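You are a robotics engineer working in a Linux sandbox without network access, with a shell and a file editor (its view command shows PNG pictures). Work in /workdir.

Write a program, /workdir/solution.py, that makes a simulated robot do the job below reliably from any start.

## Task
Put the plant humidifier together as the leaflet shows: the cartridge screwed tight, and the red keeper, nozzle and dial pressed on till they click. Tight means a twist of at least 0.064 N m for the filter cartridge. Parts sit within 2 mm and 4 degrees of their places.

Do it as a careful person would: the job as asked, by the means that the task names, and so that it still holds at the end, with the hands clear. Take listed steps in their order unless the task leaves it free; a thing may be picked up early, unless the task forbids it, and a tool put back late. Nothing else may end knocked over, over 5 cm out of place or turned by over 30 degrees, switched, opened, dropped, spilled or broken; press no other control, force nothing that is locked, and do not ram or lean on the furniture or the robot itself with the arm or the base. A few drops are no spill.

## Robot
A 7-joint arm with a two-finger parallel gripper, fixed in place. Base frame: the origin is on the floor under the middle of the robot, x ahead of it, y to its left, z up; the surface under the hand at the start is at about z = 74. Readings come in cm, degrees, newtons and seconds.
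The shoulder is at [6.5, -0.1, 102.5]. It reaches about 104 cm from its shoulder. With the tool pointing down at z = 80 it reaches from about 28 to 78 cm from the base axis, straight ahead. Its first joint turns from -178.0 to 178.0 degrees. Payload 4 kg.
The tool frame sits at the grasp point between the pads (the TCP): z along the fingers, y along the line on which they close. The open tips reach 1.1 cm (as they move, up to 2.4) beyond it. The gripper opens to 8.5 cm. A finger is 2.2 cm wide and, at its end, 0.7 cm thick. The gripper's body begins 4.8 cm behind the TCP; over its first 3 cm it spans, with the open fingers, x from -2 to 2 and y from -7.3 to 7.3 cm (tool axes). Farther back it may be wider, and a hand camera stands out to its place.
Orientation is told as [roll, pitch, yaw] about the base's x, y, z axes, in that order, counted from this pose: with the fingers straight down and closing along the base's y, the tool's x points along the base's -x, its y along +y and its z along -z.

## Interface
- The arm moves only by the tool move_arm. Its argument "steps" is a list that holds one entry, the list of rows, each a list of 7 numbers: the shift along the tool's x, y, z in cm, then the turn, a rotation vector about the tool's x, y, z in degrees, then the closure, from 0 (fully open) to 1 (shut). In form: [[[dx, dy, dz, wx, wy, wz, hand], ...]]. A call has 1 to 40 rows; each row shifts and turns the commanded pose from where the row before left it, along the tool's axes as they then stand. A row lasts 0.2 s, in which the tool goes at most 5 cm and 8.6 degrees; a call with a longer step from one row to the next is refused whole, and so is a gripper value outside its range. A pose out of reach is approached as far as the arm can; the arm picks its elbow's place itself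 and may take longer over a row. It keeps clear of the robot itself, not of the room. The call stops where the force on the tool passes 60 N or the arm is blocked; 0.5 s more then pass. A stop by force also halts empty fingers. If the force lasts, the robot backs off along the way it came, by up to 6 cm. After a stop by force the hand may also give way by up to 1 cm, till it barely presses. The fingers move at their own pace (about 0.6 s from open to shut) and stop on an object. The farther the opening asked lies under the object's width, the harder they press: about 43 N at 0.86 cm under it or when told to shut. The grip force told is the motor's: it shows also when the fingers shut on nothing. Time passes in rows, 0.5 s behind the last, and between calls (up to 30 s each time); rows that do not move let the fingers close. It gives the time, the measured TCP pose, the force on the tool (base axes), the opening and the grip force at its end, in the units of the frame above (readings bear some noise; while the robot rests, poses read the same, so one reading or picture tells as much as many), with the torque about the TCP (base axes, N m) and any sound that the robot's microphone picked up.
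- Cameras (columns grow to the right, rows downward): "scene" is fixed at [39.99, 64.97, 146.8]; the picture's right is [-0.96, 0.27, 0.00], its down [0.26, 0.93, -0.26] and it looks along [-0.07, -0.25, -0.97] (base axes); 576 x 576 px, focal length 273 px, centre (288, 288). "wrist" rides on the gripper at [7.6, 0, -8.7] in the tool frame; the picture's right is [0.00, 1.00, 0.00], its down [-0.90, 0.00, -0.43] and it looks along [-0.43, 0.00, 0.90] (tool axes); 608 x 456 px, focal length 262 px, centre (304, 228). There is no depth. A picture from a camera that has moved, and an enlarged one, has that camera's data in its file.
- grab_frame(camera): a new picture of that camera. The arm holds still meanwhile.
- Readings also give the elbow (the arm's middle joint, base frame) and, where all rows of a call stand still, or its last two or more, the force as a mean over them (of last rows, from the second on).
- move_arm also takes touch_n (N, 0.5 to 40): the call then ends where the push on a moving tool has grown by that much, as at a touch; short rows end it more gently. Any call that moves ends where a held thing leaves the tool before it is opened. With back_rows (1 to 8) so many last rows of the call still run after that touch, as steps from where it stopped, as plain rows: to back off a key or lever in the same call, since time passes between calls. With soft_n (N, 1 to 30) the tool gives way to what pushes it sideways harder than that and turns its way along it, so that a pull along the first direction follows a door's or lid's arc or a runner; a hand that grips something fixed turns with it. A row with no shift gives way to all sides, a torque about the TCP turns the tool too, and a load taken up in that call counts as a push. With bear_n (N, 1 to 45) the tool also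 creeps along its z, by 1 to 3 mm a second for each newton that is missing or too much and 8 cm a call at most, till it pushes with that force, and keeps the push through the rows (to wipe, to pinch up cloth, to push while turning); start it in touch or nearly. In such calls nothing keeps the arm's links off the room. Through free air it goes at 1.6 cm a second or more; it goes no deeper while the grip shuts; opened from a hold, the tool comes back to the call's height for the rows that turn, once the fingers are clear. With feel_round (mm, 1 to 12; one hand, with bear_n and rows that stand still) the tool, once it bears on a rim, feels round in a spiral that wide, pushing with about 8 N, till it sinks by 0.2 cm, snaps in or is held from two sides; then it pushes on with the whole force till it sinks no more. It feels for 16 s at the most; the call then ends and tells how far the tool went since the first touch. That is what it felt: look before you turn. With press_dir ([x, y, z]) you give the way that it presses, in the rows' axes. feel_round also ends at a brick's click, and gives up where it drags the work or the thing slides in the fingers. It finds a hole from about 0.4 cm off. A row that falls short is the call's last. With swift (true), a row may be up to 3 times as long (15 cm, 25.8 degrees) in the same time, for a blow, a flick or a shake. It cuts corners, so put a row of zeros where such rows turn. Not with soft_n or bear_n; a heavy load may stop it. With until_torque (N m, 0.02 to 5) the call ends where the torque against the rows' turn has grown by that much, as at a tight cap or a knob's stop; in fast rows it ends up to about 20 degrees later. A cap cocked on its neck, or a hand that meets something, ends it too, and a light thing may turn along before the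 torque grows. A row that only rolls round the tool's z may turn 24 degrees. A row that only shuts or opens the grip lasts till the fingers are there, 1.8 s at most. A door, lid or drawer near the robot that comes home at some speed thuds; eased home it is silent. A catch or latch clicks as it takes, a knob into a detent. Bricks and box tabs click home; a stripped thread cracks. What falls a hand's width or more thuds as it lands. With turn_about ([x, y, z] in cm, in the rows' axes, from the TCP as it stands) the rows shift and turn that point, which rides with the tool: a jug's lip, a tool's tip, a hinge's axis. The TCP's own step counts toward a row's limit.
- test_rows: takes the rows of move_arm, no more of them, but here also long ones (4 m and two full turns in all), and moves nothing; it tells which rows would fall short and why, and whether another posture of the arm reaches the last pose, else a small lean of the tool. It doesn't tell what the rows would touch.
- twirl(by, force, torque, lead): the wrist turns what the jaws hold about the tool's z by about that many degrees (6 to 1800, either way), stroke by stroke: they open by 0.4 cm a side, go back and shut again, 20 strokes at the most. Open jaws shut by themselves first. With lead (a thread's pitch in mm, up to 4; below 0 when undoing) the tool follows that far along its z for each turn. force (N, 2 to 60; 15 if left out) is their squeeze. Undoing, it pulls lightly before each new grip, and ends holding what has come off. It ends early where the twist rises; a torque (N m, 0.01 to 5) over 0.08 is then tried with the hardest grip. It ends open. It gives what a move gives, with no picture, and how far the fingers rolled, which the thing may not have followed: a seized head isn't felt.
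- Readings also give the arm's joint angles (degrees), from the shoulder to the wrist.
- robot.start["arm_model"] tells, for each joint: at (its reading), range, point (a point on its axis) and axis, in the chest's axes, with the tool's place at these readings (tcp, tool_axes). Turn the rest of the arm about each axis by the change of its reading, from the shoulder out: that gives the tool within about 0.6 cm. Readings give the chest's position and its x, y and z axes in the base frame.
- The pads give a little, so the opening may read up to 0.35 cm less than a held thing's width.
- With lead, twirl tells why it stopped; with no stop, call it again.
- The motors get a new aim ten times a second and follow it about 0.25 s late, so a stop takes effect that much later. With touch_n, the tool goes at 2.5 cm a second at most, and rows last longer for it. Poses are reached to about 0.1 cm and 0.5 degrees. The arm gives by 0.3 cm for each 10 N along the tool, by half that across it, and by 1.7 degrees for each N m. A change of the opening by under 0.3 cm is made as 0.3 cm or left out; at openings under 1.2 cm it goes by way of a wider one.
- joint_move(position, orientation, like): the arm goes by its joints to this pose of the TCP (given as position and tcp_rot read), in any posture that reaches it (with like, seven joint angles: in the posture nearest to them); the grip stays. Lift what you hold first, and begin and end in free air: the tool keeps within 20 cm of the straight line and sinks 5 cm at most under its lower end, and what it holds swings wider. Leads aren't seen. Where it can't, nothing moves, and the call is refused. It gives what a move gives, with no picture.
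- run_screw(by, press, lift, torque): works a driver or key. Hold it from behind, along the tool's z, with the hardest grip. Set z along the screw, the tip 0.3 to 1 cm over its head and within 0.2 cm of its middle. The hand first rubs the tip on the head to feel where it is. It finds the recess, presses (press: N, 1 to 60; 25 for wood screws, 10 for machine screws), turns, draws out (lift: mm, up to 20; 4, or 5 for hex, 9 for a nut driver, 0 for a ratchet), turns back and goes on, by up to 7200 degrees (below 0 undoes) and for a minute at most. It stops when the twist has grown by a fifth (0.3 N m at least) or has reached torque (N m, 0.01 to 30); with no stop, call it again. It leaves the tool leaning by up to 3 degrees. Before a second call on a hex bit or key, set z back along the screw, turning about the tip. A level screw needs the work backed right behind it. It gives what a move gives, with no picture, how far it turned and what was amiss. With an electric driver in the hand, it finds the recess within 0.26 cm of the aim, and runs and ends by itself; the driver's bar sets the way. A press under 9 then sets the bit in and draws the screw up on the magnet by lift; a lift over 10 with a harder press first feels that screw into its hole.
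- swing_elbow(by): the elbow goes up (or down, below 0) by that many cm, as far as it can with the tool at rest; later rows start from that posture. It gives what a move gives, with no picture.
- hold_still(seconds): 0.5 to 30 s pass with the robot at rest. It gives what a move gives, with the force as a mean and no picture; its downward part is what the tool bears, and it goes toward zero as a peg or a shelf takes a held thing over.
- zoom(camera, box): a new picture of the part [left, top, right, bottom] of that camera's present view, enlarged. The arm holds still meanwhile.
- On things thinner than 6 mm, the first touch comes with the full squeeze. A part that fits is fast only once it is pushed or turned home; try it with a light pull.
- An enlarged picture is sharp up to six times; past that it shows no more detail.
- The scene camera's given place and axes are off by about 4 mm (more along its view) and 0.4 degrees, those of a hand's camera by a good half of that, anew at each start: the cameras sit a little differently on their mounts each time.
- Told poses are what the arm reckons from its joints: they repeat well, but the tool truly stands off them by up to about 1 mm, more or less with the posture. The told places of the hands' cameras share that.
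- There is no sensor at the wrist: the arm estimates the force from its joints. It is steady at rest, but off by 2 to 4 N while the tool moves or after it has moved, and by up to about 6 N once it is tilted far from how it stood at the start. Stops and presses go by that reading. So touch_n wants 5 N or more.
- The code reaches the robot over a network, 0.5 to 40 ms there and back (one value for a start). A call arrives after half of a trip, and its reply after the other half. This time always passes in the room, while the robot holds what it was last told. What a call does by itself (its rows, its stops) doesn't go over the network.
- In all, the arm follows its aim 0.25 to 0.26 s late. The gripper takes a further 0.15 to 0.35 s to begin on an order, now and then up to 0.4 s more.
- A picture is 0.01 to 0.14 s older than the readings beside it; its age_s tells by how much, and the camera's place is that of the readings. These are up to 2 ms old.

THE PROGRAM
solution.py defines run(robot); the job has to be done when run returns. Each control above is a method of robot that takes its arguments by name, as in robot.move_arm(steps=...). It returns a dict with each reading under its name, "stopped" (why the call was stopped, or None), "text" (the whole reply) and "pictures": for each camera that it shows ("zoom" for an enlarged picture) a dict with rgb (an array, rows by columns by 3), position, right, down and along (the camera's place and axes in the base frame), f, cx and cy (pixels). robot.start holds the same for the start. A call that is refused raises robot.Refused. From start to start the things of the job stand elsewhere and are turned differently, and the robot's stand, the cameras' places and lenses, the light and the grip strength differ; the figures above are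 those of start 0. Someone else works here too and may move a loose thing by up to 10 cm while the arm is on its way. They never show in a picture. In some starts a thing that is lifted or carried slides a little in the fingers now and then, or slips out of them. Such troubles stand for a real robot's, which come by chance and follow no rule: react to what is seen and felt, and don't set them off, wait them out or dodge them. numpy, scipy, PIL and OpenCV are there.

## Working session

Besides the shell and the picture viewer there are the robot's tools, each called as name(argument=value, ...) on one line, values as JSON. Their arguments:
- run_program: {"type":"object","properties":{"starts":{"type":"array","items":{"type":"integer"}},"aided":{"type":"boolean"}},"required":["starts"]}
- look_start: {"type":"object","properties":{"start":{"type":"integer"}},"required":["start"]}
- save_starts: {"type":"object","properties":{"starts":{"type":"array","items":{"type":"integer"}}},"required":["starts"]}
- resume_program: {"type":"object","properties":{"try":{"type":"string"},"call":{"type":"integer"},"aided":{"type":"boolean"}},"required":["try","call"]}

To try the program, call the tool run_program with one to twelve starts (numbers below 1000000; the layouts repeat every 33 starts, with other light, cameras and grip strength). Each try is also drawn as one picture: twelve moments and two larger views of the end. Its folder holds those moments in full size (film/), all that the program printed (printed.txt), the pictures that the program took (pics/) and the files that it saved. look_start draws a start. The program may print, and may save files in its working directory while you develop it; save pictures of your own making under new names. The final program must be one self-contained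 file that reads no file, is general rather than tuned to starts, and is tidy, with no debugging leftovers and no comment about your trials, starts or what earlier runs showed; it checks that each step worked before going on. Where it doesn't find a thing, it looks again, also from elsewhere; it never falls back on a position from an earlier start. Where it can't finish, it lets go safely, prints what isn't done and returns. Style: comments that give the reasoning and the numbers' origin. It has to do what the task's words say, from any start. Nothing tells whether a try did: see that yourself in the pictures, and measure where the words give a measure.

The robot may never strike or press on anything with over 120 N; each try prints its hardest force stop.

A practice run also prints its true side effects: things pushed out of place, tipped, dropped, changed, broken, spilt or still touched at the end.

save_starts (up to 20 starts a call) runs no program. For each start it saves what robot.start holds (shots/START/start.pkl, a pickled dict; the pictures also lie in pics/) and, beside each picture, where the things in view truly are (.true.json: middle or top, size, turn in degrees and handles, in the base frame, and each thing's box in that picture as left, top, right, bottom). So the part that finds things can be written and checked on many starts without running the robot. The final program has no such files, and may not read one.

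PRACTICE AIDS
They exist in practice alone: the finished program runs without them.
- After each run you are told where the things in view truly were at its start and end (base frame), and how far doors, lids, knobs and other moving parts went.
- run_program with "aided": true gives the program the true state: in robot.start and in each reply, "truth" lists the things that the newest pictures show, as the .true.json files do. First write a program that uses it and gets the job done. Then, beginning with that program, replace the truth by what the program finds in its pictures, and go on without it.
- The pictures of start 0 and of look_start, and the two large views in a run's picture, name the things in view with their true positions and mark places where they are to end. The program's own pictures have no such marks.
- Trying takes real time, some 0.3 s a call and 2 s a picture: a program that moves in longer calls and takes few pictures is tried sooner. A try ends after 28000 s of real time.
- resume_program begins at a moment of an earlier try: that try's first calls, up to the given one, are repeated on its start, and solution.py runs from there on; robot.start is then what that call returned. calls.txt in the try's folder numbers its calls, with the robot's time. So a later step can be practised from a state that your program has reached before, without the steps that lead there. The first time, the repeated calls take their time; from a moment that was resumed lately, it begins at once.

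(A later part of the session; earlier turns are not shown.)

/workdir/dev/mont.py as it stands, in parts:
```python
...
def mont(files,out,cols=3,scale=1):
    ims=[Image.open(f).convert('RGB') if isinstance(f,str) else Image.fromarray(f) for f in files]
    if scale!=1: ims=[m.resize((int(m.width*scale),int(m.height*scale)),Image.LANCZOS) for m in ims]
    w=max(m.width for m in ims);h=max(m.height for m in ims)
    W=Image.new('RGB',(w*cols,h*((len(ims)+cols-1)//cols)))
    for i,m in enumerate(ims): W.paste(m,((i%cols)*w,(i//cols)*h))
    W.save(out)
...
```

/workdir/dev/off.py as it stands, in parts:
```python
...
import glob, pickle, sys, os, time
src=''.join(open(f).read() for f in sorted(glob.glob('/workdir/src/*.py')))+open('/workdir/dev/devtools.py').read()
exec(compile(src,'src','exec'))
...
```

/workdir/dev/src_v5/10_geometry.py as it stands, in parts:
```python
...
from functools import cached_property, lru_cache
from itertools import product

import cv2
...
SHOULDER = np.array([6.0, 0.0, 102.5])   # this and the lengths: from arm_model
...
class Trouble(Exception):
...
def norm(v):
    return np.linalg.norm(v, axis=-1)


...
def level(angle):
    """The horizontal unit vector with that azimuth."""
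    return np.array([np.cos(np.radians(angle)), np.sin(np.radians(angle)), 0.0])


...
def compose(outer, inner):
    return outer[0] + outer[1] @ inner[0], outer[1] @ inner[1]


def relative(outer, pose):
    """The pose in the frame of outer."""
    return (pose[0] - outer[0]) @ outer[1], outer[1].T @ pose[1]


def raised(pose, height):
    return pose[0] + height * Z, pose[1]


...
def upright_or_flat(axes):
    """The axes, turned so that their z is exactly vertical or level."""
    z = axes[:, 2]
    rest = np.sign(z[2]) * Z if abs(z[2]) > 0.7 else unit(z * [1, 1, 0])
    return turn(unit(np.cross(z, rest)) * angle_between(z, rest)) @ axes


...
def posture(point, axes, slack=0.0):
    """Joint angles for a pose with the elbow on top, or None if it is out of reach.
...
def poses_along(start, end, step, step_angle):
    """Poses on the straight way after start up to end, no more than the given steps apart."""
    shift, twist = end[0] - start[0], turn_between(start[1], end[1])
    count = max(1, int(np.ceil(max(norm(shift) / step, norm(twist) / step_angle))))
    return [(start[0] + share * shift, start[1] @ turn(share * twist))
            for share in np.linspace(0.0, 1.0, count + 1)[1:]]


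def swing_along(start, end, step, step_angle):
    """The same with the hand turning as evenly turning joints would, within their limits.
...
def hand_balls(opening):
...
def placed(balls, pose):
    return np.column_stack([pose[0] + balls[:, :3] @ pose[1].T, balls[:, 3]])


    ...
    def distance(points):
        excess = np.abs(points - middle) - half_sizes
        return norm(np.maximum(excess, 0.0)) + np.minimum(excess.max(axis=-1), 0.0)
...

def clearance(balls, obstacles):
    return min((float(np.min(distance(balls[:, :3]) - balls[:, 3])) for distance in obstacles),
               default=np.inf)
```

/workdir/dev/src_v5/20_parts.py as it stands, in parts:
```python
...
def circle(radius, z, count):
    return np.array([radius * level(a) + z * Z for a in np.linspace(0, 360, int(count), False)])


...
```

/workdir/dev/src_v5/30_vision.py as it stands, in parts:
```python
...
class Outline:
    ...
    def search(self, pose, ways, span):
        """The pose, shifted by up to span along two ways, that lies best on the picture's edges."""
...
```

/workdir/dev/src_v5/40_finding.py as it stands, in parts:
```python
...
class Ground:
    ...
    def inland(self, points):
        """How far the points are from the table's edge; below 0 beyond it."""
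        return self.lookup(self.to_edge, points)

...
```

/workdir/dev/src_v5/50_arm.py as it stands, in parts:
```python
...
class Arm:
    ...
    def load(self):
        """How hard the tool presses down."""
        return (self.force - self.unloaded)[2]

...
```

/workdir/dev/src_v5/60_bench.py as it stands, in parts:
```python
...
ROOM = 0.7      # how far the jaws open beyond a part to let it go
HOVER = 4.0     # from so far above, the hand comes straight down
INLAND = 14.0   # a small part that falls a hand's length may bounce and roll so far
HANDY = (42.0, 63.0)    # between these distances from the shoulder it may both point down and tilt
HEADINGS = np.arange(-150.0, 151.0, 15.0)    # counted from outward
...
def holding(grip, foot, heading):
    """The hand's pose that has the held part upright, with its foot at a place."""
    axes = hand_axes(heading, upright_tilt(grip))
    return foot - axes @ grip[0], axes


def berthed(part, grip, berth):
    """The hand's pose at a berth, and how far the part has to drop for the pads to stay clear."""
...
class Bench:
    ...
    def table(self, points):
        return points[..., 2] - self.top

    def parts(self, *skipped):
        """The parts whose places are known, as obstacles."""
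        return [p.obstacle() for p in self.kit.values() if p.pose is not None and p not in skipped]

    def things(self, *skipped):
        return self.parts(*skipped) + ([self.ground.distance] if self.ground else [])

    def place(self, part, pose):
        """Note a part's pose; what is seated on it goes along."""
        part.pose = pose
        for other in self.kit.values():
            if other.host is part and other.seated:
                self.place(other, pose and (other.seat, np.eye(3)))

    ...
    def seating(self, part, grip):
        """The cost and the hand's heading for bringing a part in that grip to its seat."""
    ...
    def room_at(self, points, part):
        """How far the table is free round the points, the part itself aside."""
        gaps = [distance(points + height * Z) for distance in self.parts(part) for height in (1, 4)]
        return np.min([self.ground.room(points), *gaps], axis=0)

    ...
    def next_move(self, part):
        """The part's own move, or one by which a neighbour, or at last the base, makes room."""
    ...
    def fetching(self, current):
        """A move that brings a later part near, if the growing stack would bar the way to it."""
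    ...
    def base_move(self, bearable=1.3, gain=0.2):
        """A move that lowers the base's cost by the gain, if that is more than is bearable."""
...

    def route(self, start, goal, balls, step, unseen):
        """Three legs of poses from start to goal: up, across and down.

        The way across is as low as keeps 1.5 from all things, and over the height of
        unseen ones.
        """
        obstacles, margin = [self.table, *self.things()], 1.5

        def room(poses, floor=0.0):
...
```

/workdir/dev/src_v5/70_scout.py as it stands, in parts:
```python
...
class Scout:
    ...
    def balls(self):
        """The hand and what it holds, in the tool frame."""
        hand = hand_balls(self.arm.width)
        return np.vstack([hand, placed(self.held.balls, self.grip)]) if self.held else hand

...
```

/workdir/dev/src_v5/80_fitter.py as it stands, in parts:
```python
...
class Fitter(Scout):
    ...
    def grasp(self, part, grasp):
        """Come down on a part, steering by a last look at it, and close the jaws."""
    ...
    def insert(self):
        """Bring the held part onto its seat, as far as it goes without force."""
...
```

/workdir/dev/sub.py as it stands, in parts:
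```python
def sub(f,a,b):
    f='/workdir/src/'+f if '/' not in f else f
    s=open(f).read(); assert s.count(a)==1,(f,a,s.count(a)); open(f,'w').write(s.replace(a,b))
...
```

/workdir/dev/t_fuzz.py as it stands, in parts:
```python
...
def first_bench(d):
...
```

View /workdir/v/a.png

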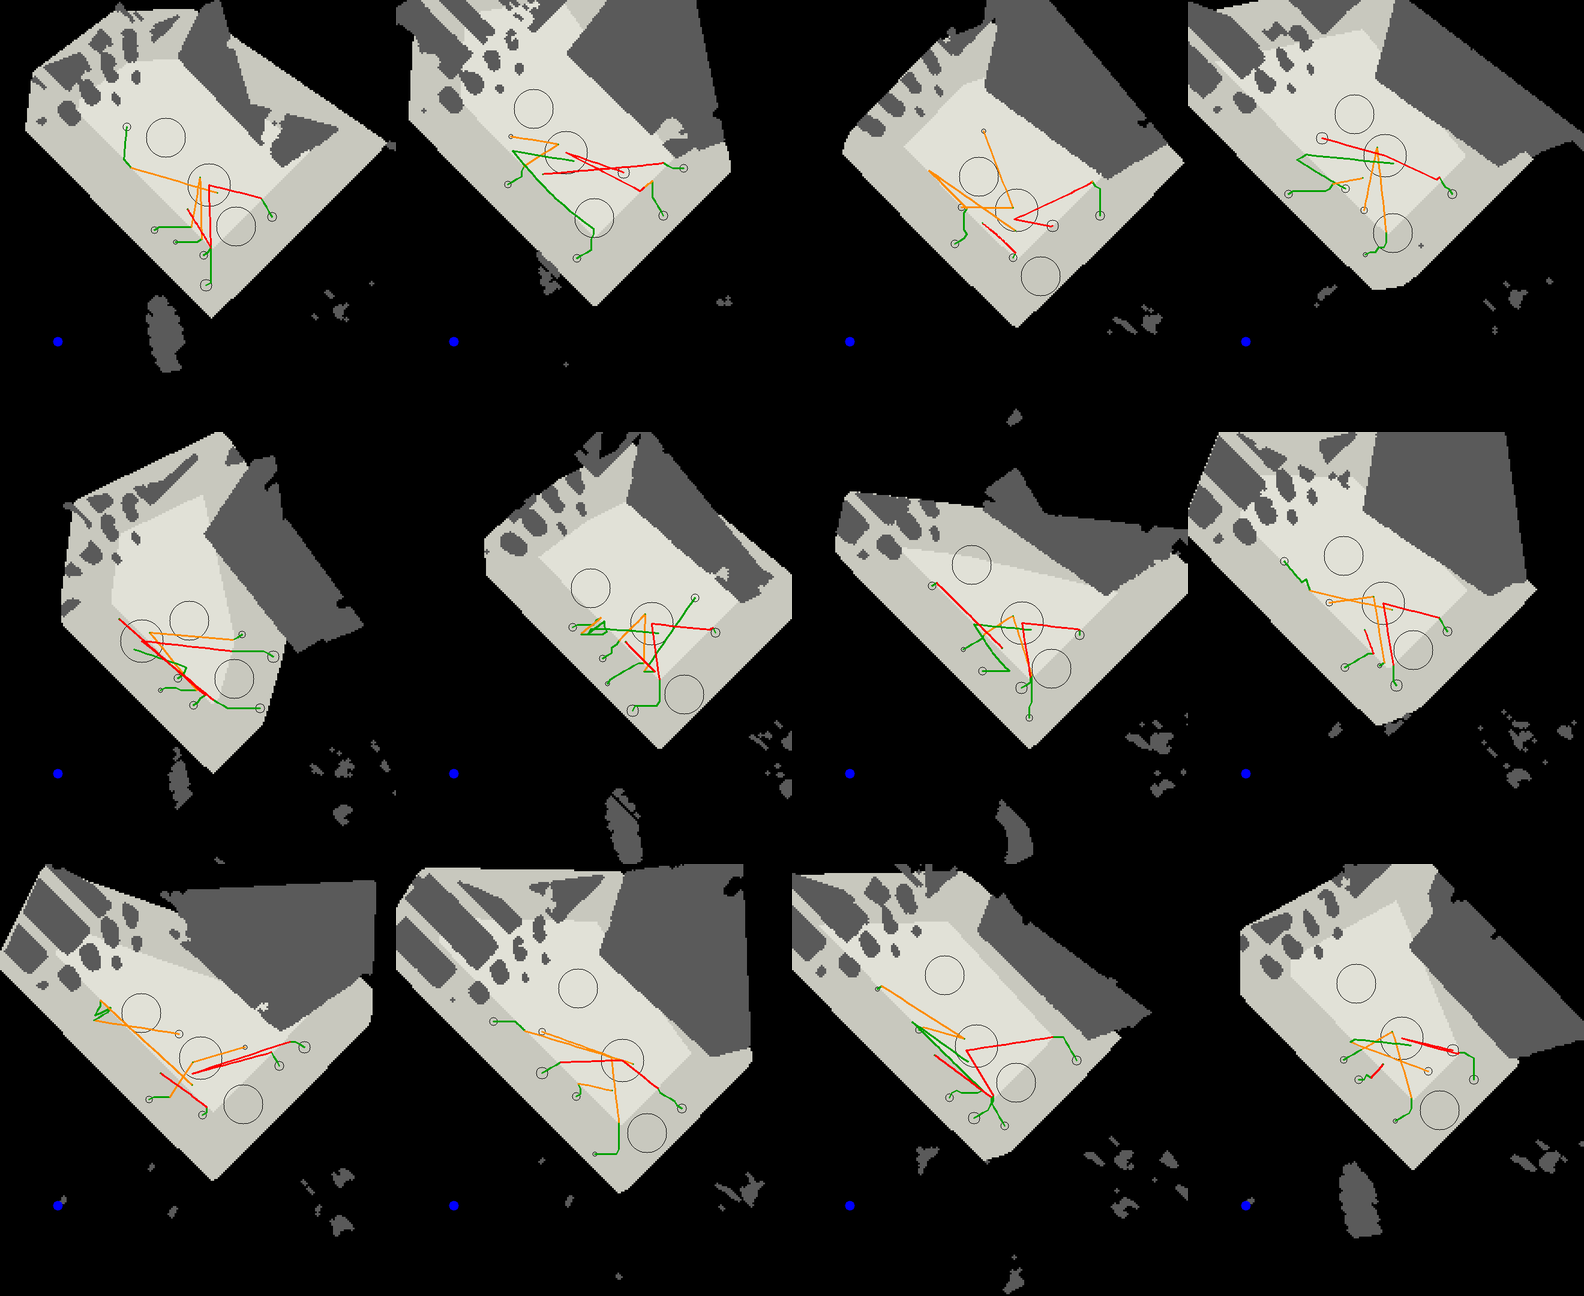

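```bash
cd /workdir && cat dev/devtools.py | head -70; grep -l "slipped out" runs/0[23]*/log.txt | wc -l; ls -d runs/0[23]*_start* | wc -l; grep -n -B6 -A6 "slipped out" runs/039_start135/log.txt | cut -c1-260 | head -40
```

```text
import pickle, time, os
np.set_printoptions(suppress=True, precision=2, linewidth=200)
VERBOSE = False
_known = {'stops so far','out of reach, approached as far as the arm can','mean force','text','t','position','tcp_rot','ft_force','moment','grip_width','grip_force','joint angles','elbow','chest position','chest axes','pictures','truth','arm_model',"joints allow a turn about the tool's z of"}
_calls = [0]
def log_call(control, arguments):
    _calls[0] += 1
    if VERBOSE or control == 'twirl': say('   >', control, {k: (len(v[0]) if k == 'steps' else v) for k, v in arguments.items()})
def log_reply(r):
    extra = [l[:130] for l in r['text'].split('\n') if l.split(':')[0] not in _known and 'changed by as much' not in l and l.strip()]
    if VERBOSE or (extra and r['t'] > 0):
        say('   <', r['t'], r['position'], r['tcp_rot'], 'F', r.get('mean force', r['ft_force']), 'M', r['moment'], 'w', r['grip_width'], r['grip_force'], extra or '')
_count = [0]
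def keep(view, name, **more):
    _count[0] += 1
    d = {k: v for k, v in view.__dict__.items() if k in ('f','centre','camera','hand')}
    d['jpg'] = cv2.imencode('.jpg', view.rgb, [cv2.IMWRITE_JPEG_QUALITY, 97])[1]
    pickle.dump(dict(view=d, truth={n: TRUTH[n] for n in FRESH}, **more), open('k%03d_%s.pkl' % (_count[0], name.replace(' ', '_')), 'wb'))
TRUE = {'base':'humidifier base','float ring':'float ring','keeper':'float keeper','cartridge':'filter cartridge','tank':'humidifier tank','pipe':'mist pipe','lid':'tank lid','nozzle':'mist nozzle','dial':'mist dial'}
def true_pose(part, t):
    c = np.array(t['centre'], float)
    if part.name == 'base':
        axes = turn(Z * (t['yaw'] - 90)); return c - axes @ [2.4, 0, 3.0], axes
    axes = np.eye(3) if t['tilt'] < 45 else axes_along(-level(t['yaw']))
    return c - axes[:, 2] * part.height / 2, axes
TRUTH = {}; FRESH = set()
def note_truth(r):
    _calls[0] += 1
    FRESH.clear()
    for t in r.get('truth') or []:
        old = TRUTH.get(t['name'])
        if old and t['name'] in TRUE.values() and t['centre'][2] < 82 and abs(old['centre'][2] - t['centre'][2]) < .2 and norm(np.array(old['centre']) - t['centre']) > 1.5 and old['centre'][2] - 74 < dict(zip(TRUE.values(), (3.2, .9, .9, 1.8, 5.2, 7.7, 1.6, 1.5, 1.1)))[t['name']]: say('  TRUTH moved', t['name'], old['centre'], t['centre'], 'last seen at call', old['call'])
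        t['call'] = _calls[0]
        TRUTH[t['name']] = t; FRESH.add(t['name'])
def log_fit(what, view, part, guess, fit, share, needed, hand=None, **more):
    mid = lambda p: p[0] + p[1][:, 2] * part.height / 2
    out = ['  %s #%d' % (what, _count[0] + 1), part.name, 'sup', fit.support, 'fill', share and '%.2f/%.2f' % tuple(share), 'moved', mid(fit.pose) - mid(guess), 'turn %.1f' % (angle_between(guess[1][:, 2], fit.pose[1][:, 2]) if part.name != 'base' else turn_between(guess[1], fit.pose[1])[2])]
    if TRUE[part.name] in FRESH:
        t = TRUTH[TRUE[part.name]]; tp = true_pose(part, t)
        out += ['ERR', mid(fit.pose) - mid(tp), 'ang %.0f' % (angle_between(tp[1][:, 2], fit.pose[1][:, 2]) if part.name != 'base' else turn_between(tp[1], fit.pose[1])[2]), 'tilt', t['tilt']]
    if fit.support <= needed: out += ['REJECT']
    say(*out)
    keep(view, what + '_' + part.name, part=part.name, pose=fit.pose, guess=guess, hand=hand, support=fit.support, share=share, **more)
def final_truth(job):
    job.arm.snap(); say('END t', job.arm.reply['t'], 'cpu %.0f' % time.process_time())
def say(*a):
    with open('log.txt', 'a') as f: print('%4d' % _calls[0], *[('%.2f' % v if isinstance(v, float) else v) for v in a], file=f)
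42
121
227- 528   measure #149 dial sup 0.71 fill 1.00/0.00 moved [-0.05  0.02  0.  ] turn 0.0 ERR [-0.06 -0.03 -0.05] ang 0 tilt 0
228- 534   took dial 2.55 41.40 miss [-0.08  0.02 -0.  ]
229- 534   inward 4 10.61 14.85 [3.9  2.25 1.5 ]
230- 536   peek 0 0 2
231- 537    < 895.80 [47.68, 21.5, 98.71] [0.0, -15.0, -153.0] F [1.0, -0.3, -0.9] M [-0.04, -0.01, 0.03] w 1.56 0.10 ['heard: thud', 'stopped in row 27: the held thing left the tool; the commanded pose is now the measured one']
232- 538    < 897.00 [47.69, 21.5, 98.7] [0.0, -15.0, -153.0] F [0.96, -0.36, -0.98] M [-0.03, -0.03, 0.04] w 1.56 0.00 ['heard: thud']
233: 540 TROUBLE the dial slipped out of the fingers 
234- 542   across 11 [ 89.  18.  18.  97.  25.  52. -73.] off [14.  0. 18.  0. -7. -3.  6.]
235- 543   station 58.38 52.00 -45.58 missing ['dial']
236- 545   across 7 [ 67.  -5.  15. 124.   3.  31.  -3.] off [16. -1. 15.  0.  3. -0. -3.]
237- 546   station 51.47 41.88 -0.22 missing ['dial']
238- 547   measure #152 base sup 0.58 fill 0.10/0.00 moved [0.65 0.12 0.  ] turn -0.2 ERR [-0.03  0.05 -0.05] ang 1 tilt 0
239- 549   across 13 [ 101.   36.   22.   69.   17.   84. -104.] off [ 11.   0.  22.   1. -11.  -4.   9.]
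```

```bash
cd /workdir && cat > dev/t_slips.py <<'EOF'
import glob,re,pickle,numpy as np,sys
TRUE = {'base':'humidifier base','float ring':'float ring','keeper':'float keeper','cartridge':'filter cartridge','tank':'humidifier tank','pipe':'mist pipe','lid':'tank lid','nozzle':'mist nozzle','dial':'mist dial'}
rows=[]
for f in sorted(glob.glob('runs/0*/log.txt')):
    L=open(f).read().split('\n'); d=f[:-8]
    for i,l in enumerate(L):
        m=re.search(r'TROUBLE the (.*) slipped out',l)
        if not m: continue
        name=m.group(1); pos=None
        for k in range(i-1,max(0,i-6),-1):
            mm=re.search(r'< [\d.]+ \[([^\]]*)\].*left the tool',L[k])
            if mm: pos=np.array([float(x) for x in mm.group(1).split(',')]); break
        if pos is None: continue
        nxt=None
        for l2 in L[i:]:
            mm=re.search(r'#(\d+) ',l2)
            if mm: nxt=int(mm.group(1)); break
        end=None
        for g in sorted(glob.glob(d+'/k*.pkl')):
            if nxt and int(g.split('/k')[1][:3])>=nxt-1 and ('survey' in g or 'measure' in g):
                t=pickle.load(open(g,'rb'))['truth'].get(TRUE[name])
                if t: end=t; break
        rows.append((name,pos[2]-74,d[5:],None if end is None else (round(float(np.linalg.norm(np.array(end['centre'])[:2]-pos[:2])),1),round(end['centre'][2]-74,1),end['tilt'])))
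for r in sorted(rows,key=lambda r:(r[0],r[1])): print('%-11s h%5.1f %s %s'%r)
EOF
python3 dev/t_slips.py
```

```text
base        h  8.0 035_start26 (2.4, 3.0, 0)
base        h  8.0 024_start12 (2.4, 3.0, 0)
base        h  8.1 038_start125 (2.2, 3.0, 0)
base        h  8.1 039_start141 (2.3, 3.0, 0)
base        h 10.0 020_start1 (2.2, 3.0, 0)
base        h 12.0 032_start22 (2.4, 3.0, 0)
base        h 12.7 032_start22 None
base        h 14.0 030_start23 (1.6, 3.0, 0)
base        h 14.1 032_start22 (3.1, 3.0, 0)
cartridge   h  4.9 035_start28 (4.6, 1.3, 90)
cartridge   h  5.8 035_start24 (4.9, 1.6, 0)
cartridge   h  5.8 023_start4 (8.3, 1.3, 90)
cartridge   h  6.3 038_start113 (4.6, 1.3, 90)
cartridge   h  8.9 031_start42 (9.2, 1.3, 90)
cartridge   h  9.9 025_start18 (0.4, 1.6, 0)
cartridge   h 12.0 017_start1 (0.2, 1.6, 0)
cartridge   h 12.1 018_start1 (2.9, 5.0, 0)
dial        h  7.3 038_start127 (3.7, 0.9, 0)
dial        h  7.8 032_start4 (11.1, 1.3, 90)
dial        h  8.0 037_start108 (3.9, 0.9, 0)
dial        h  9.6 038_start127 (3.1, 0.9, 180)
dial        h 12.1 039_start141 (3.2, 0.9, 180)
dial        h 16.3 024_start10 (3.7, 0.9, 0)
dial        h 22.7 038_start127 (18.3, 0.9, 180)
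dial        h 24.7 039_start135 (14.6, -72.7, 85)
float ring  h  4.4 038_start128 (0.8, 0.7, 0)
float ring  h  5.7 038_start130 (17.6, 7.9, 180)
float ring  h 10.1 023_start4 (8.3, 0.7, 0)
float ring  h 10.3 020_start2 (5.3, 0.7, 180)
keeper      h  9.9 037_start108 (3.5, 0.7, 0)
keeper      h 10.6 033_start22 (15.1, 0.7, 90)
keeper      h 11.1 033_start22 (10.0, 0.7, 90)
lid         h  9.3 039_start138 (1.2, 1.4, 0)
lid         h  9.3 018_start2 (0.2, 1.4, 0)
lid         h 10.9 037_start111 (0.8, 1.4, 0)
lid         h 12.1 035_start105 (1.6, 1.4, 0)
lid         h 13.9 037_start112 (1.7, 1.4, 0)
lid         h 17.0 037_start108 (1.3, 1.4, 0)
lid         h 20.8 032_start4 (0.5, 1.4, 0)
nozzle      h 22.3 039_start134 (14.5, 1.7, 90)
pipe        h 21.4 027_start2 (30.9, -72.6, 90)
pipe        h 32.8 032_start7 (17.8, 1.4, 90)
tank        h 14.1 024_start10 (0.3, 5.0, 0)
tank        h 15.5 032_start4 (0.5, 5.0, 0)
tank        h 16.2 023_start4 (3.6, 5.0, 0)
tank        h 16.4 035_start100 (0.7, 5.0, 0)
tank        h 17.1 030_start23 (0.3, 5.0, 0)
tank        h 17.9 037_start113 (3.7, 5.0, 0)
tank        h 18.1 035_start100 (5.1, 5.0, 0)
tank        h 18.2 035_start100 (1.3, 5.0, 0)
```

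```bash
cd /workdir && grep -h "has been moved\|no longer where\|is not where" runs/0[23]*/log.txt | sed 's/^ *[0-9]* //' | sort | uniq -c | sort -rn; grep -c "peek" runs/039*/log.txt | head -3; grep -h -A0 "peek" runs/03[789]*/log.txt | awk '{print $3,$4,$5}' | sort | uniq -c | sort -rn | head -20
```

```text
     12 TROUBLE the pipe is no longer where it was
     12 TROUBLE the base has been moved 
      9 TROUBLE the nozzle has been moved 
      8 TROUBLE the pipe is not where it seemed to be 
      6 TROUBLE the nozzle is no longer where it was 
      5 TROUBLE the cartridge has been moved 
      4 TROUBLE the keeper has been moved 
      4 TROUBLE the float ring has been moved 
      4 TROUBLE the base is not where it was 
      3 TROUBLE the tank has been moved
      3 TROUBLE the base is no longer where it was 
      2 TROUBLE the tank has been moved 
      2 TROUBLE the nozzle is not where it seemed to be 
      2 TROUBLE the lid has been moved 
      2 TROUBLE the dial has been moved 
      2 TROUBLE the base is no longer where it was
      1 TROUBLE the pipe is no longer where it was 
      1 TROUBLE the pipe has been moved 
      1 TROUBLE the nozzle has been moved
      1 TROUBLE the lid has been moved
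      1 TROUBLE the keeper is not where it seemed to be 
      1 TROUBLE the keeper has been moved
      1 TROUBLE the dial has been moved
      1 TROUBLE the cartridge is not where it seemed to be
      1 TROUBLE the base is not where it was
      1 TROUBLE the base has been moved
runs/039_start131/log.txt:8
runs/039_start132/log.txt:8
runs/039_start133/log.txt:8
    297   
     90 2 0 0
     83 4 0 0
     60 8 0 0
     19 2 0 2
     17 0 0 2
     10 8 -45 0
      4 2 45 0
      3 2 -45 0
      2 4 -90 0
      2 10 0 0
      2 10 -45 0
      2 0 0 0
      1 8 45 0
      1 4 90 0
      1 2 -180 2
      1 10 45 0
```

```bash
cd /workdir && cat dev/sub.py && cat > /tmp/ed1.py <<'EOF'
import sys; sys.path.insert(0,'/workdir/dev')
from sub import sub, cut
G='/workdir/src/10_geometry.py'; B='/workdir/src/60_bench.py'
sub(G,'''def clearance(balls, obstacles):
    return min((float(np.min(distance(balls[:, :3]) - balls[:, 3])) for distance in obstacles),
               default=np.inf)
''','''def gaps(balls, obstacles):
    """How far each ball is from the obstacle nearest to it."""
    distances = [distance(balls[:, :3]) for distance in obstacles]
    return np.min(distances, axis=0, initial=np.inf) - balls[:, 3]


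def clearance(balls, obstacles):
    return gaps(balls, obstacles).min()
''')
sub(G,'from itertools import product\n','from heapq import heappop, heappush\nfrom itertools import product\n')
sub(B,'''        gaps = [distance(points + height * Z) for distance in self.parts(part) for height in (1, 4)]
        return np.min([self.ground.room(points), *gaps], axis=0)''','''        near = [distance(points + height * Z) for distance in self.parts(part) for height in (1, 4)]
        return np.min([self.ground.room(points), *near], axis=0)''')
sub(B,'''    def route(self, start, goal, balls, step, unseen):''','''    def hazard(self, points):
        """About how likely a small part is to leave the table if it falls from the points.

        It bounces and rolls some 5 cm after a short fall, and 0.6 of the height after a long one.
        """
        return np.exp(-self.ground.inland(points) / np.hypot(5.0, 0.6 * self.table(points)))

    def low_way(self, start, goal, balls):
        """The poses that carry a small part from start to goal with the least hazard, or None.

        They are sought by A* in a 3 cm lattice, sheared so that it holds both ends.
        """
        obstacles, last = [self.table, *self.things()], np.rint((goal[0] - start[0]) / 3.0)
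        turns = [start[1], *(axes for _, axes in swing_along(start, goal, 3.0, 3.5))]
        ends = [(end[0], gaps(placed(balls, end), obstacles)) for end in (start, goal)]
        steps = np.array(list(product((-1, 0, 1), repeat=3)))

        def pose_at(cell):
            share = norm(cell) ** 2 / (norm(cell) ** 2 + norm(last - cell) ** 2)
            point = start[0] + 3.0 * cell + share * (goal[0] - start[0] - 3.0 * last)
            return point, turns[round(share * (len(turns) - 1))]

        def room(pose):
            """The clearance, or 0 where it is too little: right over the ends, less than there."""
            needs = np.min([own + 0.5 * norm((pose[0] - end)[:2]) for end, own in ends], axis=0)
            found = gaps(placed(balls, pose), obstacles)
            fits = (found > np.minimum(needs, MARGIN) - 0.15).all()
            return max(found.min(), 0.01) if fits and posture(*pose, 1.0) is not None else 0.0

        ways, queue = {(): [start]}, [(0.0, 0.0, (0, 0, 0), ())]
        while queue and len(ways) < 2500 and last.any():
            _, cost, cell, before = heappop(queue)
            if cell in ways:
                continue
            pose = pose_at(np.array(cell))
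            gap = room(pose)
            if not gap:
                ways[cell] = None
            elif all(map(room, poses_along(ways[before][-1], pose, 2.2, 7.0)[:-1])):
                ways[cell] = ways[before] + [pose]
                if (cell == last).all():
                    self.count = len(ways)  #DEV
                    return ways[cell][2:]
                # Each cm costs a little in any case, and more close to a thing.
                rates = 0.03 + 0.1 * np.exp(-gap / 2.0) + self.hazard(pose[0] + 1.5 * steps)
                for onward, more in zip(cell + steps, rates * norm(steps)):
                    heappush(queue, (cost + more + 0.1 * norm(last - onward), cost + more,
                                     tuple(onward), cell))
        self.count = len(ways)  #DEV
        return None

    def route(self, start, goal, balls, step, unseen):''')
sub(B,'''HOVER = 4.0     # from so far above, the hand comes straight down
''','''HOVER = 4.0     # from so far above, the hand comes straight down
MARGIN = 1.5    # the room that it keeps round itself on its way
''')
EOF
python3 /tmp/ed1.py && dev/build.sh; cat dev/t_at.py | head -20; head -20 dev/off.py
```

```text
def sub(f,a,b):
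    f='/workdir/src/'+f if '/' not in f else f
    s=open(f).read(); assert s.count(a)==1,(f,a,s.count(a)); open(f,'w').write(s.replace(a,b))
def cut(f,a,b,new):
    f='/workdir/src/'+f if '/' not in f else f
    s=open(f).read(); assert s.count(a)==1,(f,a,s.count(a)); i=s.index(a); j=s.index(b,i+1) if b else len(s); open(f,'w').write(s[:i]+new+s[j:])
NO ATTR view __dict__ 2257
exec(open('/workdir/dev/off.py').read())
def bench_at(d,upto,seated=()):
    b=Bench(); fs=sorted(glob.glob(d+'/k*.pkl')); T={}; views=[]; first=True
    for f in fs:
        k=pickle.load(open(f,'rb')); n=int(f.split('/')[-1][1:4])
        if n>upto: break
        if 'cal_' in f and first:
            first=False
            for nm,p in b.kit.items(): p.pose=true_pose(p,T[TRUE[nm]])
            b.ground=Ground(views,b.kit.values(),74.)
        T.update(k['truth'])
        if first and 'survey' in f: views.append((load(f),k['tone']))
    for nm,p in b.kit.items(): p.pose=true_pose(p,T[TRUE[nm]])
    for nm in seated: b.kit[nm].seated=b.kit[nm].done=True
    return b
def draw(b,marks=()):
    g=b.ground; im=np.dstack([(g.to_clutter<0)*255,np.clip(g.to_border*25,0,255),g.to_border*0]).astype(np.uint8); im=cv2.resize(im,None,fx=3,fy=3,interpolation=0)
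    P=lambda p: tuple(((p[:2]+120)*6).astype(int))
    for p in b.kit.values(): cv2.circle(im,P(p.middle),int(p.radius*6),(0,0,255),1)
    for m in marks: cv2.drawMarker(im,P(m),(255,255,255),0,8)
# offline helper: loads the source files into a namespace
import glob, pickle, sys, os, time
src=''.join(open(f).read() for f in sorted(glob.glob('/workdir/src/*.py')))+open('/workdir/dev/devtools.py').read()
exec(compile(src,'src','exec'))
sys.path.insert(0,'/workdir/dev')
from mont import mont
def load(f):
    d=pickle.load(open(f,'rb'))['view']; v=View(dict(f=d['f'],cx=d['centre'][0],cy=d['centre'][1],rgb=d.get('rgb')),d['camera'],d['hand'])
    if 'jpg' in d: v.rgb=cv2.imdecode(d['jpg'],1); v.size=np.array(v.rgb.shape[1::-1])
    if isinstance(v.hand,tuple): v.hand=placed(hand_balls(d['opening']),v.hand)
    return v
def overlay(view,part,pose,obstacles=(),k=1.0,img=None,col=(255,0,255)):
    im=cv2.resize(view.rgb,None,fx=k,fy=k,interpolation=cv2.INTER_CUBIC) if img is None else img
    o=Outline(view,part,pose,obstacles)
    for p in o.pixels(pose):
        cv2.circle(im,(int(round((p[0]*k-.5)*16)),int(round((p[1]*k-.5)*16))),14,col,-1,cv2.LINE_AA,4)
    return im
GR=float(os.environ.get('GR',2.5))
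```

```bash
cd /workdir && cat > dev/t_low.py <<'EOF'
import sys; argv=sys.argv; sys.argv=argv[:1]
exec(open('/workdir/dev/t_fuzz.py').read().split("if __name__")[0])
def inward(self, start, balls):
    way, inland, obstacles = [raised(start, 1.5)], self.ground.inland, self.things()
    while inland(way[-1][0]) < INLAND and way[-1][0][2] < start[0][2] + HOVER + 1.0:
        point, axes = way[-1]
        steps = [(point + 1.5 * level(angle), axes) for angle in range(0, 360, 30)]
        steps = [pose for pose in steps if inland(pose[0]) > inland(point) + 0.6 and posture(*pose) is not None and clearance(placed(balls, pose), obstacles) > 1.0]
        way.append(max(steps, key=lambda pose: inland(pose[0]), default=raised(way[-1], 1.5)))
    return way
ims=[]; tot=Counter()
for d in argv[1:]:
    b=first_bench(d); g=b.ground
    im=np.zeros((*g.to_edge.shape,3),np.uint8); im[g.to_edge>0]=(200,200,190); im[g.to_edge>INLAND]=(225,225,215); im[g.to_clutter<0]=(90,90,90)
    K=3; im=cv2.resize(im,None,fx=K,fy=K,interpolation=cv2.INTER_NEAREST); px=lambda p:tuple(int(v) for v in (p[:2]+120)/.5*K)
    for p in b.kit.values(): cv2.circle(im,px(p.middle),int(p.radius*2*K),(0,0,0),1)
    out=[]; t0=time.time()
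    for part in b.steps:
        for i in range(7):
            move=b.base_move() or b.fetching(part) or b.next_move(part)
            p=move.part; grip=relative(move.grasp.hand,p.pose); b.place(p,None); balls=np.vstack([hand_balls(p.waist),placed(p.balls,grip)])
            if move.berth: goal,drop=berthed(p,grip,move.berth); end=raised(goal,4 if p.long else 2)
            else:
                h=b.seating(p,grip)[1]; end=holding(grip,p.mouth+(3.2 if p.name=='dial' else 1.2)*Z,h)
                e2=end[0]-{'dial':0,'float ring':2,'keeper':2,'cartridge':4,'pipe':4,'nozzle':4}.get(p.name,0)*level(h),end[1]
                if posture(*e2) is not None and clearance(placed(balls,e2),[b.table,*b.things()])>.7: end=e2
            if p.rolls:
                way=inward(b,move.grasp.hand,balls); legs=b.route(way[-1],end,balls,2.,0); old=[move.grasp.hand,*way,*legs[0],*legs[1],*legs[2]]
                t=time.time(); new=b.low_way(move.grasp.hand,end,balls); t=time.time()-t
                def stat(path):
                    path=[path[0]]+[q for a,c in zip(path,path[1:]) for q in poses_along(a,c,1.,90)]
                    pts=np.array([q[0] for q in path]); seg=norm(np.diff(pts,axis=0)); hs=np.array([placed(p.balls,compose(q,grip))[:,2].min()-.5-74 for q in path])
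                    return pts,hs,seg.sum(),b.hazard(pts[1:])@seg
                so=stat(old); sn=stat([move.grasp.hand]+new) if new else so
                for a,c,hh in zip(sn[0],sn[0][1:],sn[1][1:]): cv2.line(im,px(a),px(c),(0,160,0) if hh<8 else (255,140,0) if hh<14 else (255,0,0),2)
                out.append('%s h%.0f>%.0f z%.1f>%.1f %s%d %.0fs'%(p.name[:3],so[1].max(),sn[1].max(),so[3],sn[3],'n' if new else 'NONE',b.count,t))
                for k,v in dict(n=1,L0=so[2],L=sn[2],z0=so[3],z=sn[3],t=t,none=new is None).items(): tot[p.name,k]+=v
            if move.berth: foot,axes=compose(goal,grip); b.place(p,(foot-drop*Z,upright_or_flat(axes)))
            else: b.place(p,(p.seat,np.eye(3))); p.seated=p.done=True; break
    print(d[5:],' | '.join(out),flush=True)
    cv2.circle(im,px(SHOULDER),8,(0,0,255),-1)
    ims.append(im[px(np.array([0,-5]))[1]:px(np.array([0,80]))[1],px(np.array([0,0]))[0]:px(np.array([90,0]))[0]][::-1])
for n in b.kit:
    if tot[n,'n']: print(n, tot[n,'n'], 'L %.0f>%.0f hazard %.1f>%.1f t %.1f none %.2f'%tuple(tot[n,k]/tot[n,'n'] for k in ('L0','L','z0','z','t','none')))
mont(ims,'/workdir/v/a.png',4,.7)
EOF
time python3 dev/t_low.py runs/039_start*
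```

```text
039_start131 flo h7>7 z3.8>2.7 n46 0s | kee h7>7 z3.4>2.0 n43 0s | car h5>3 z1.2>0.7 n22 0s | car h2>2 z0.4>0.4 n6 0s | car h9>9 z4.4>2.0 n124 0s | pip h17>19 z15.2>11.1 n937 1s | noz h20>20 z10.5>7.1 n407 0s | dia h14>7 z7.2>1.9 n49 0s
039_start132 flo h7>7 z3.1>2.3 n49 0s | kee h7>7 z1.4>1.0 n25 0s | car h6>8 z7.5>4.8 n354 0s | car h7>9 z2.6>1.8 n85 0s | pip h17>19 z20.0>12.2 n838 1s | noz h20>20 z5.5>3.1 n502 0s | dia h17>7 z13.6>5.8 n703 1s
039_start133 flo h7>7 z2.2>2.0 n50 0s | kee h12>7 z2.5>0.6 n26 0s | car h11>3 z8.4>5.0 n134 0s | car h2>2 z0.2>0.2 NONE20 0s | car h12>9 z8.5>2.5 n411 0s | pip h17>19 z21.1>13.7 n1282 1s | noz h21>20 z9.6>4.8 n682 1s | dia h17>7 z9.9>5.0 n456 1s
039_start134 flo h7>7 z1.8>0.8 n21 0s | kee h7>7 z4.9>3.2 n55 0s | car h4>4 z2.5>2.0 n82 0s | car h7>9 z3.5>2.4 n107 0s | pip h17>19 z14.2>9.5 n558 0s | noz h20>20 z5.7>3.0 n530 0s | dia h14>7 z8.7>4.0 n74 0s
039_start135 flo h12>7 z6.7>3.2 n276 0s | kee h7>7 z6.3>3.6 n104 0s | car h2>3 z0.5>0.6 n7 0s | car h7>9 z4.6>4.1 n276 0s | pip h17>19 z28.0>19.8 n2050 2s | noz h20>20 z17.1>11.0 n1984 2s | dia h22>7 z23.4>2.9 n254 0s
039_start136 flo h7>7 z3.5>2.8 n52 0s | kee h7>7 z5.3>4.4 n69 0s | car h11>2 z8.1>4.1 n28 0s | car h4>2 z3.0>1.3 n14 0s | car h7>9 z3.7>3.2 n114 0s | dia h8>3 z3.7>1.9 n251 0s | pip h17>19 z14.8>9.0 n785 1s | noz h20>20 z12.9>8.6 n466 0s | dia h14>7 z7.4>1.9 n50 0s
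039_start137 flo h9>7 z5.6>4.5 n122 0s | kee h7>7 z3.0>2.1 n31 0s | car h6>3 z5.8>2.5 n46 0s | car h7>9 z2.8>1.6 n82 0s | pip h17>19 z14.3>9.9 n787 1s | noz h20>20 z8.5>5.5 n458 0s | dia h14>10 z10.9>6.3 n625 1s
039_start138 flo h7>7 z1.4>0.7 n14 0s | kee h7>7 z2.4>1.3 n42 0s | car h2>2 z0.8>0.7 n14 0s | car h2>3 z0.5>0.6 n9 0s | car h9>9 z4.2>2.0 n116 0s | pip h17>19 z14.8>10.4 n858 1s | noz h20>20 z9.2>5.2 n377 0s | dia h14>7 z7.0>2.4 n27 0s
039_start139 flo h7>7 z5.3>4.2 n56 0s | kee h7>7 z1.3>0.8 n32 0s | car h13>9 z9.3>3.7 n909 1s | car h3>3 z2.5>2.5 NONE22 0s | car h12>9 z12.4>5.4 n687 1s | pip h17>19 z18.9>12.0 n1257 1s | noz h20>20 z15.3>7.0 n1273 1s | dia h17>7 z13.0>3.6 n414 0s
039_start140 flo h7>7 z1.8>0.8 n12 0s | kee h7>7 z6.2>4.2 n88 0s | car h6>3 z2.4>1.2 n19 0s | car h9>9 z5.0>1.8 n81 0s | pip h17>19 z15.9>12.3 n720 1s | noz h20>20 z8.5>4.1 n573 1s | dia h14>7 z6.3>3.4 n116 0s
039_start141 flo h7>7 z2.2>1.5 n44 0s | kee h7>7 z3.8>2.0 n92 0s | car h8>9 z8.9>5.5 n295 0s | car h7>9 z4.2>2.6 n209 0s | pip h17>19 z22.5>15.5 n1295 1s | noz h20>20 z10.2>7.2 n914 1s | dia h17>7 z15.6>5.9 n681 1s
039_start142 flo h7>7 z2.5>1.6 n24 0s | kee h7>7 z4.2>2.9 n80 0s | car h8>9 z4.2>2.8 n210 0s | car h7>7 z1.6>1.6 NONE1 0s | car h7>9 z2.7>1.8 n94 0s | pip h17>19 z18.3>12.5 n710 1s | noz h20>20 z7.8>5.4 n604 1s | dia h14>7 z7.6>5.8 n104 0s
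float ring 12 L 27>22 hazard 3.3>2.3 t 0.1 none 0.00
keeper 12 L 32>25 hazard 3.7>2.4 t 0.0 none 0.00
cartridge 30 L 29>24 hazard 4.2>2.4 t 0.1 none 0.10
pipe 12 L 47>38 hazard 18.2>12.3 t 1.0 none 0.00
nozzle 12 L 43>36 hazard 10.1>6.0 t 0.7 none 0.00
dial 13 L 46>36 hazard 10.3>3.9 t 0.3 none 0.00
real	1m48.074s
user	1m50.406s
sys	0m0.360s
```

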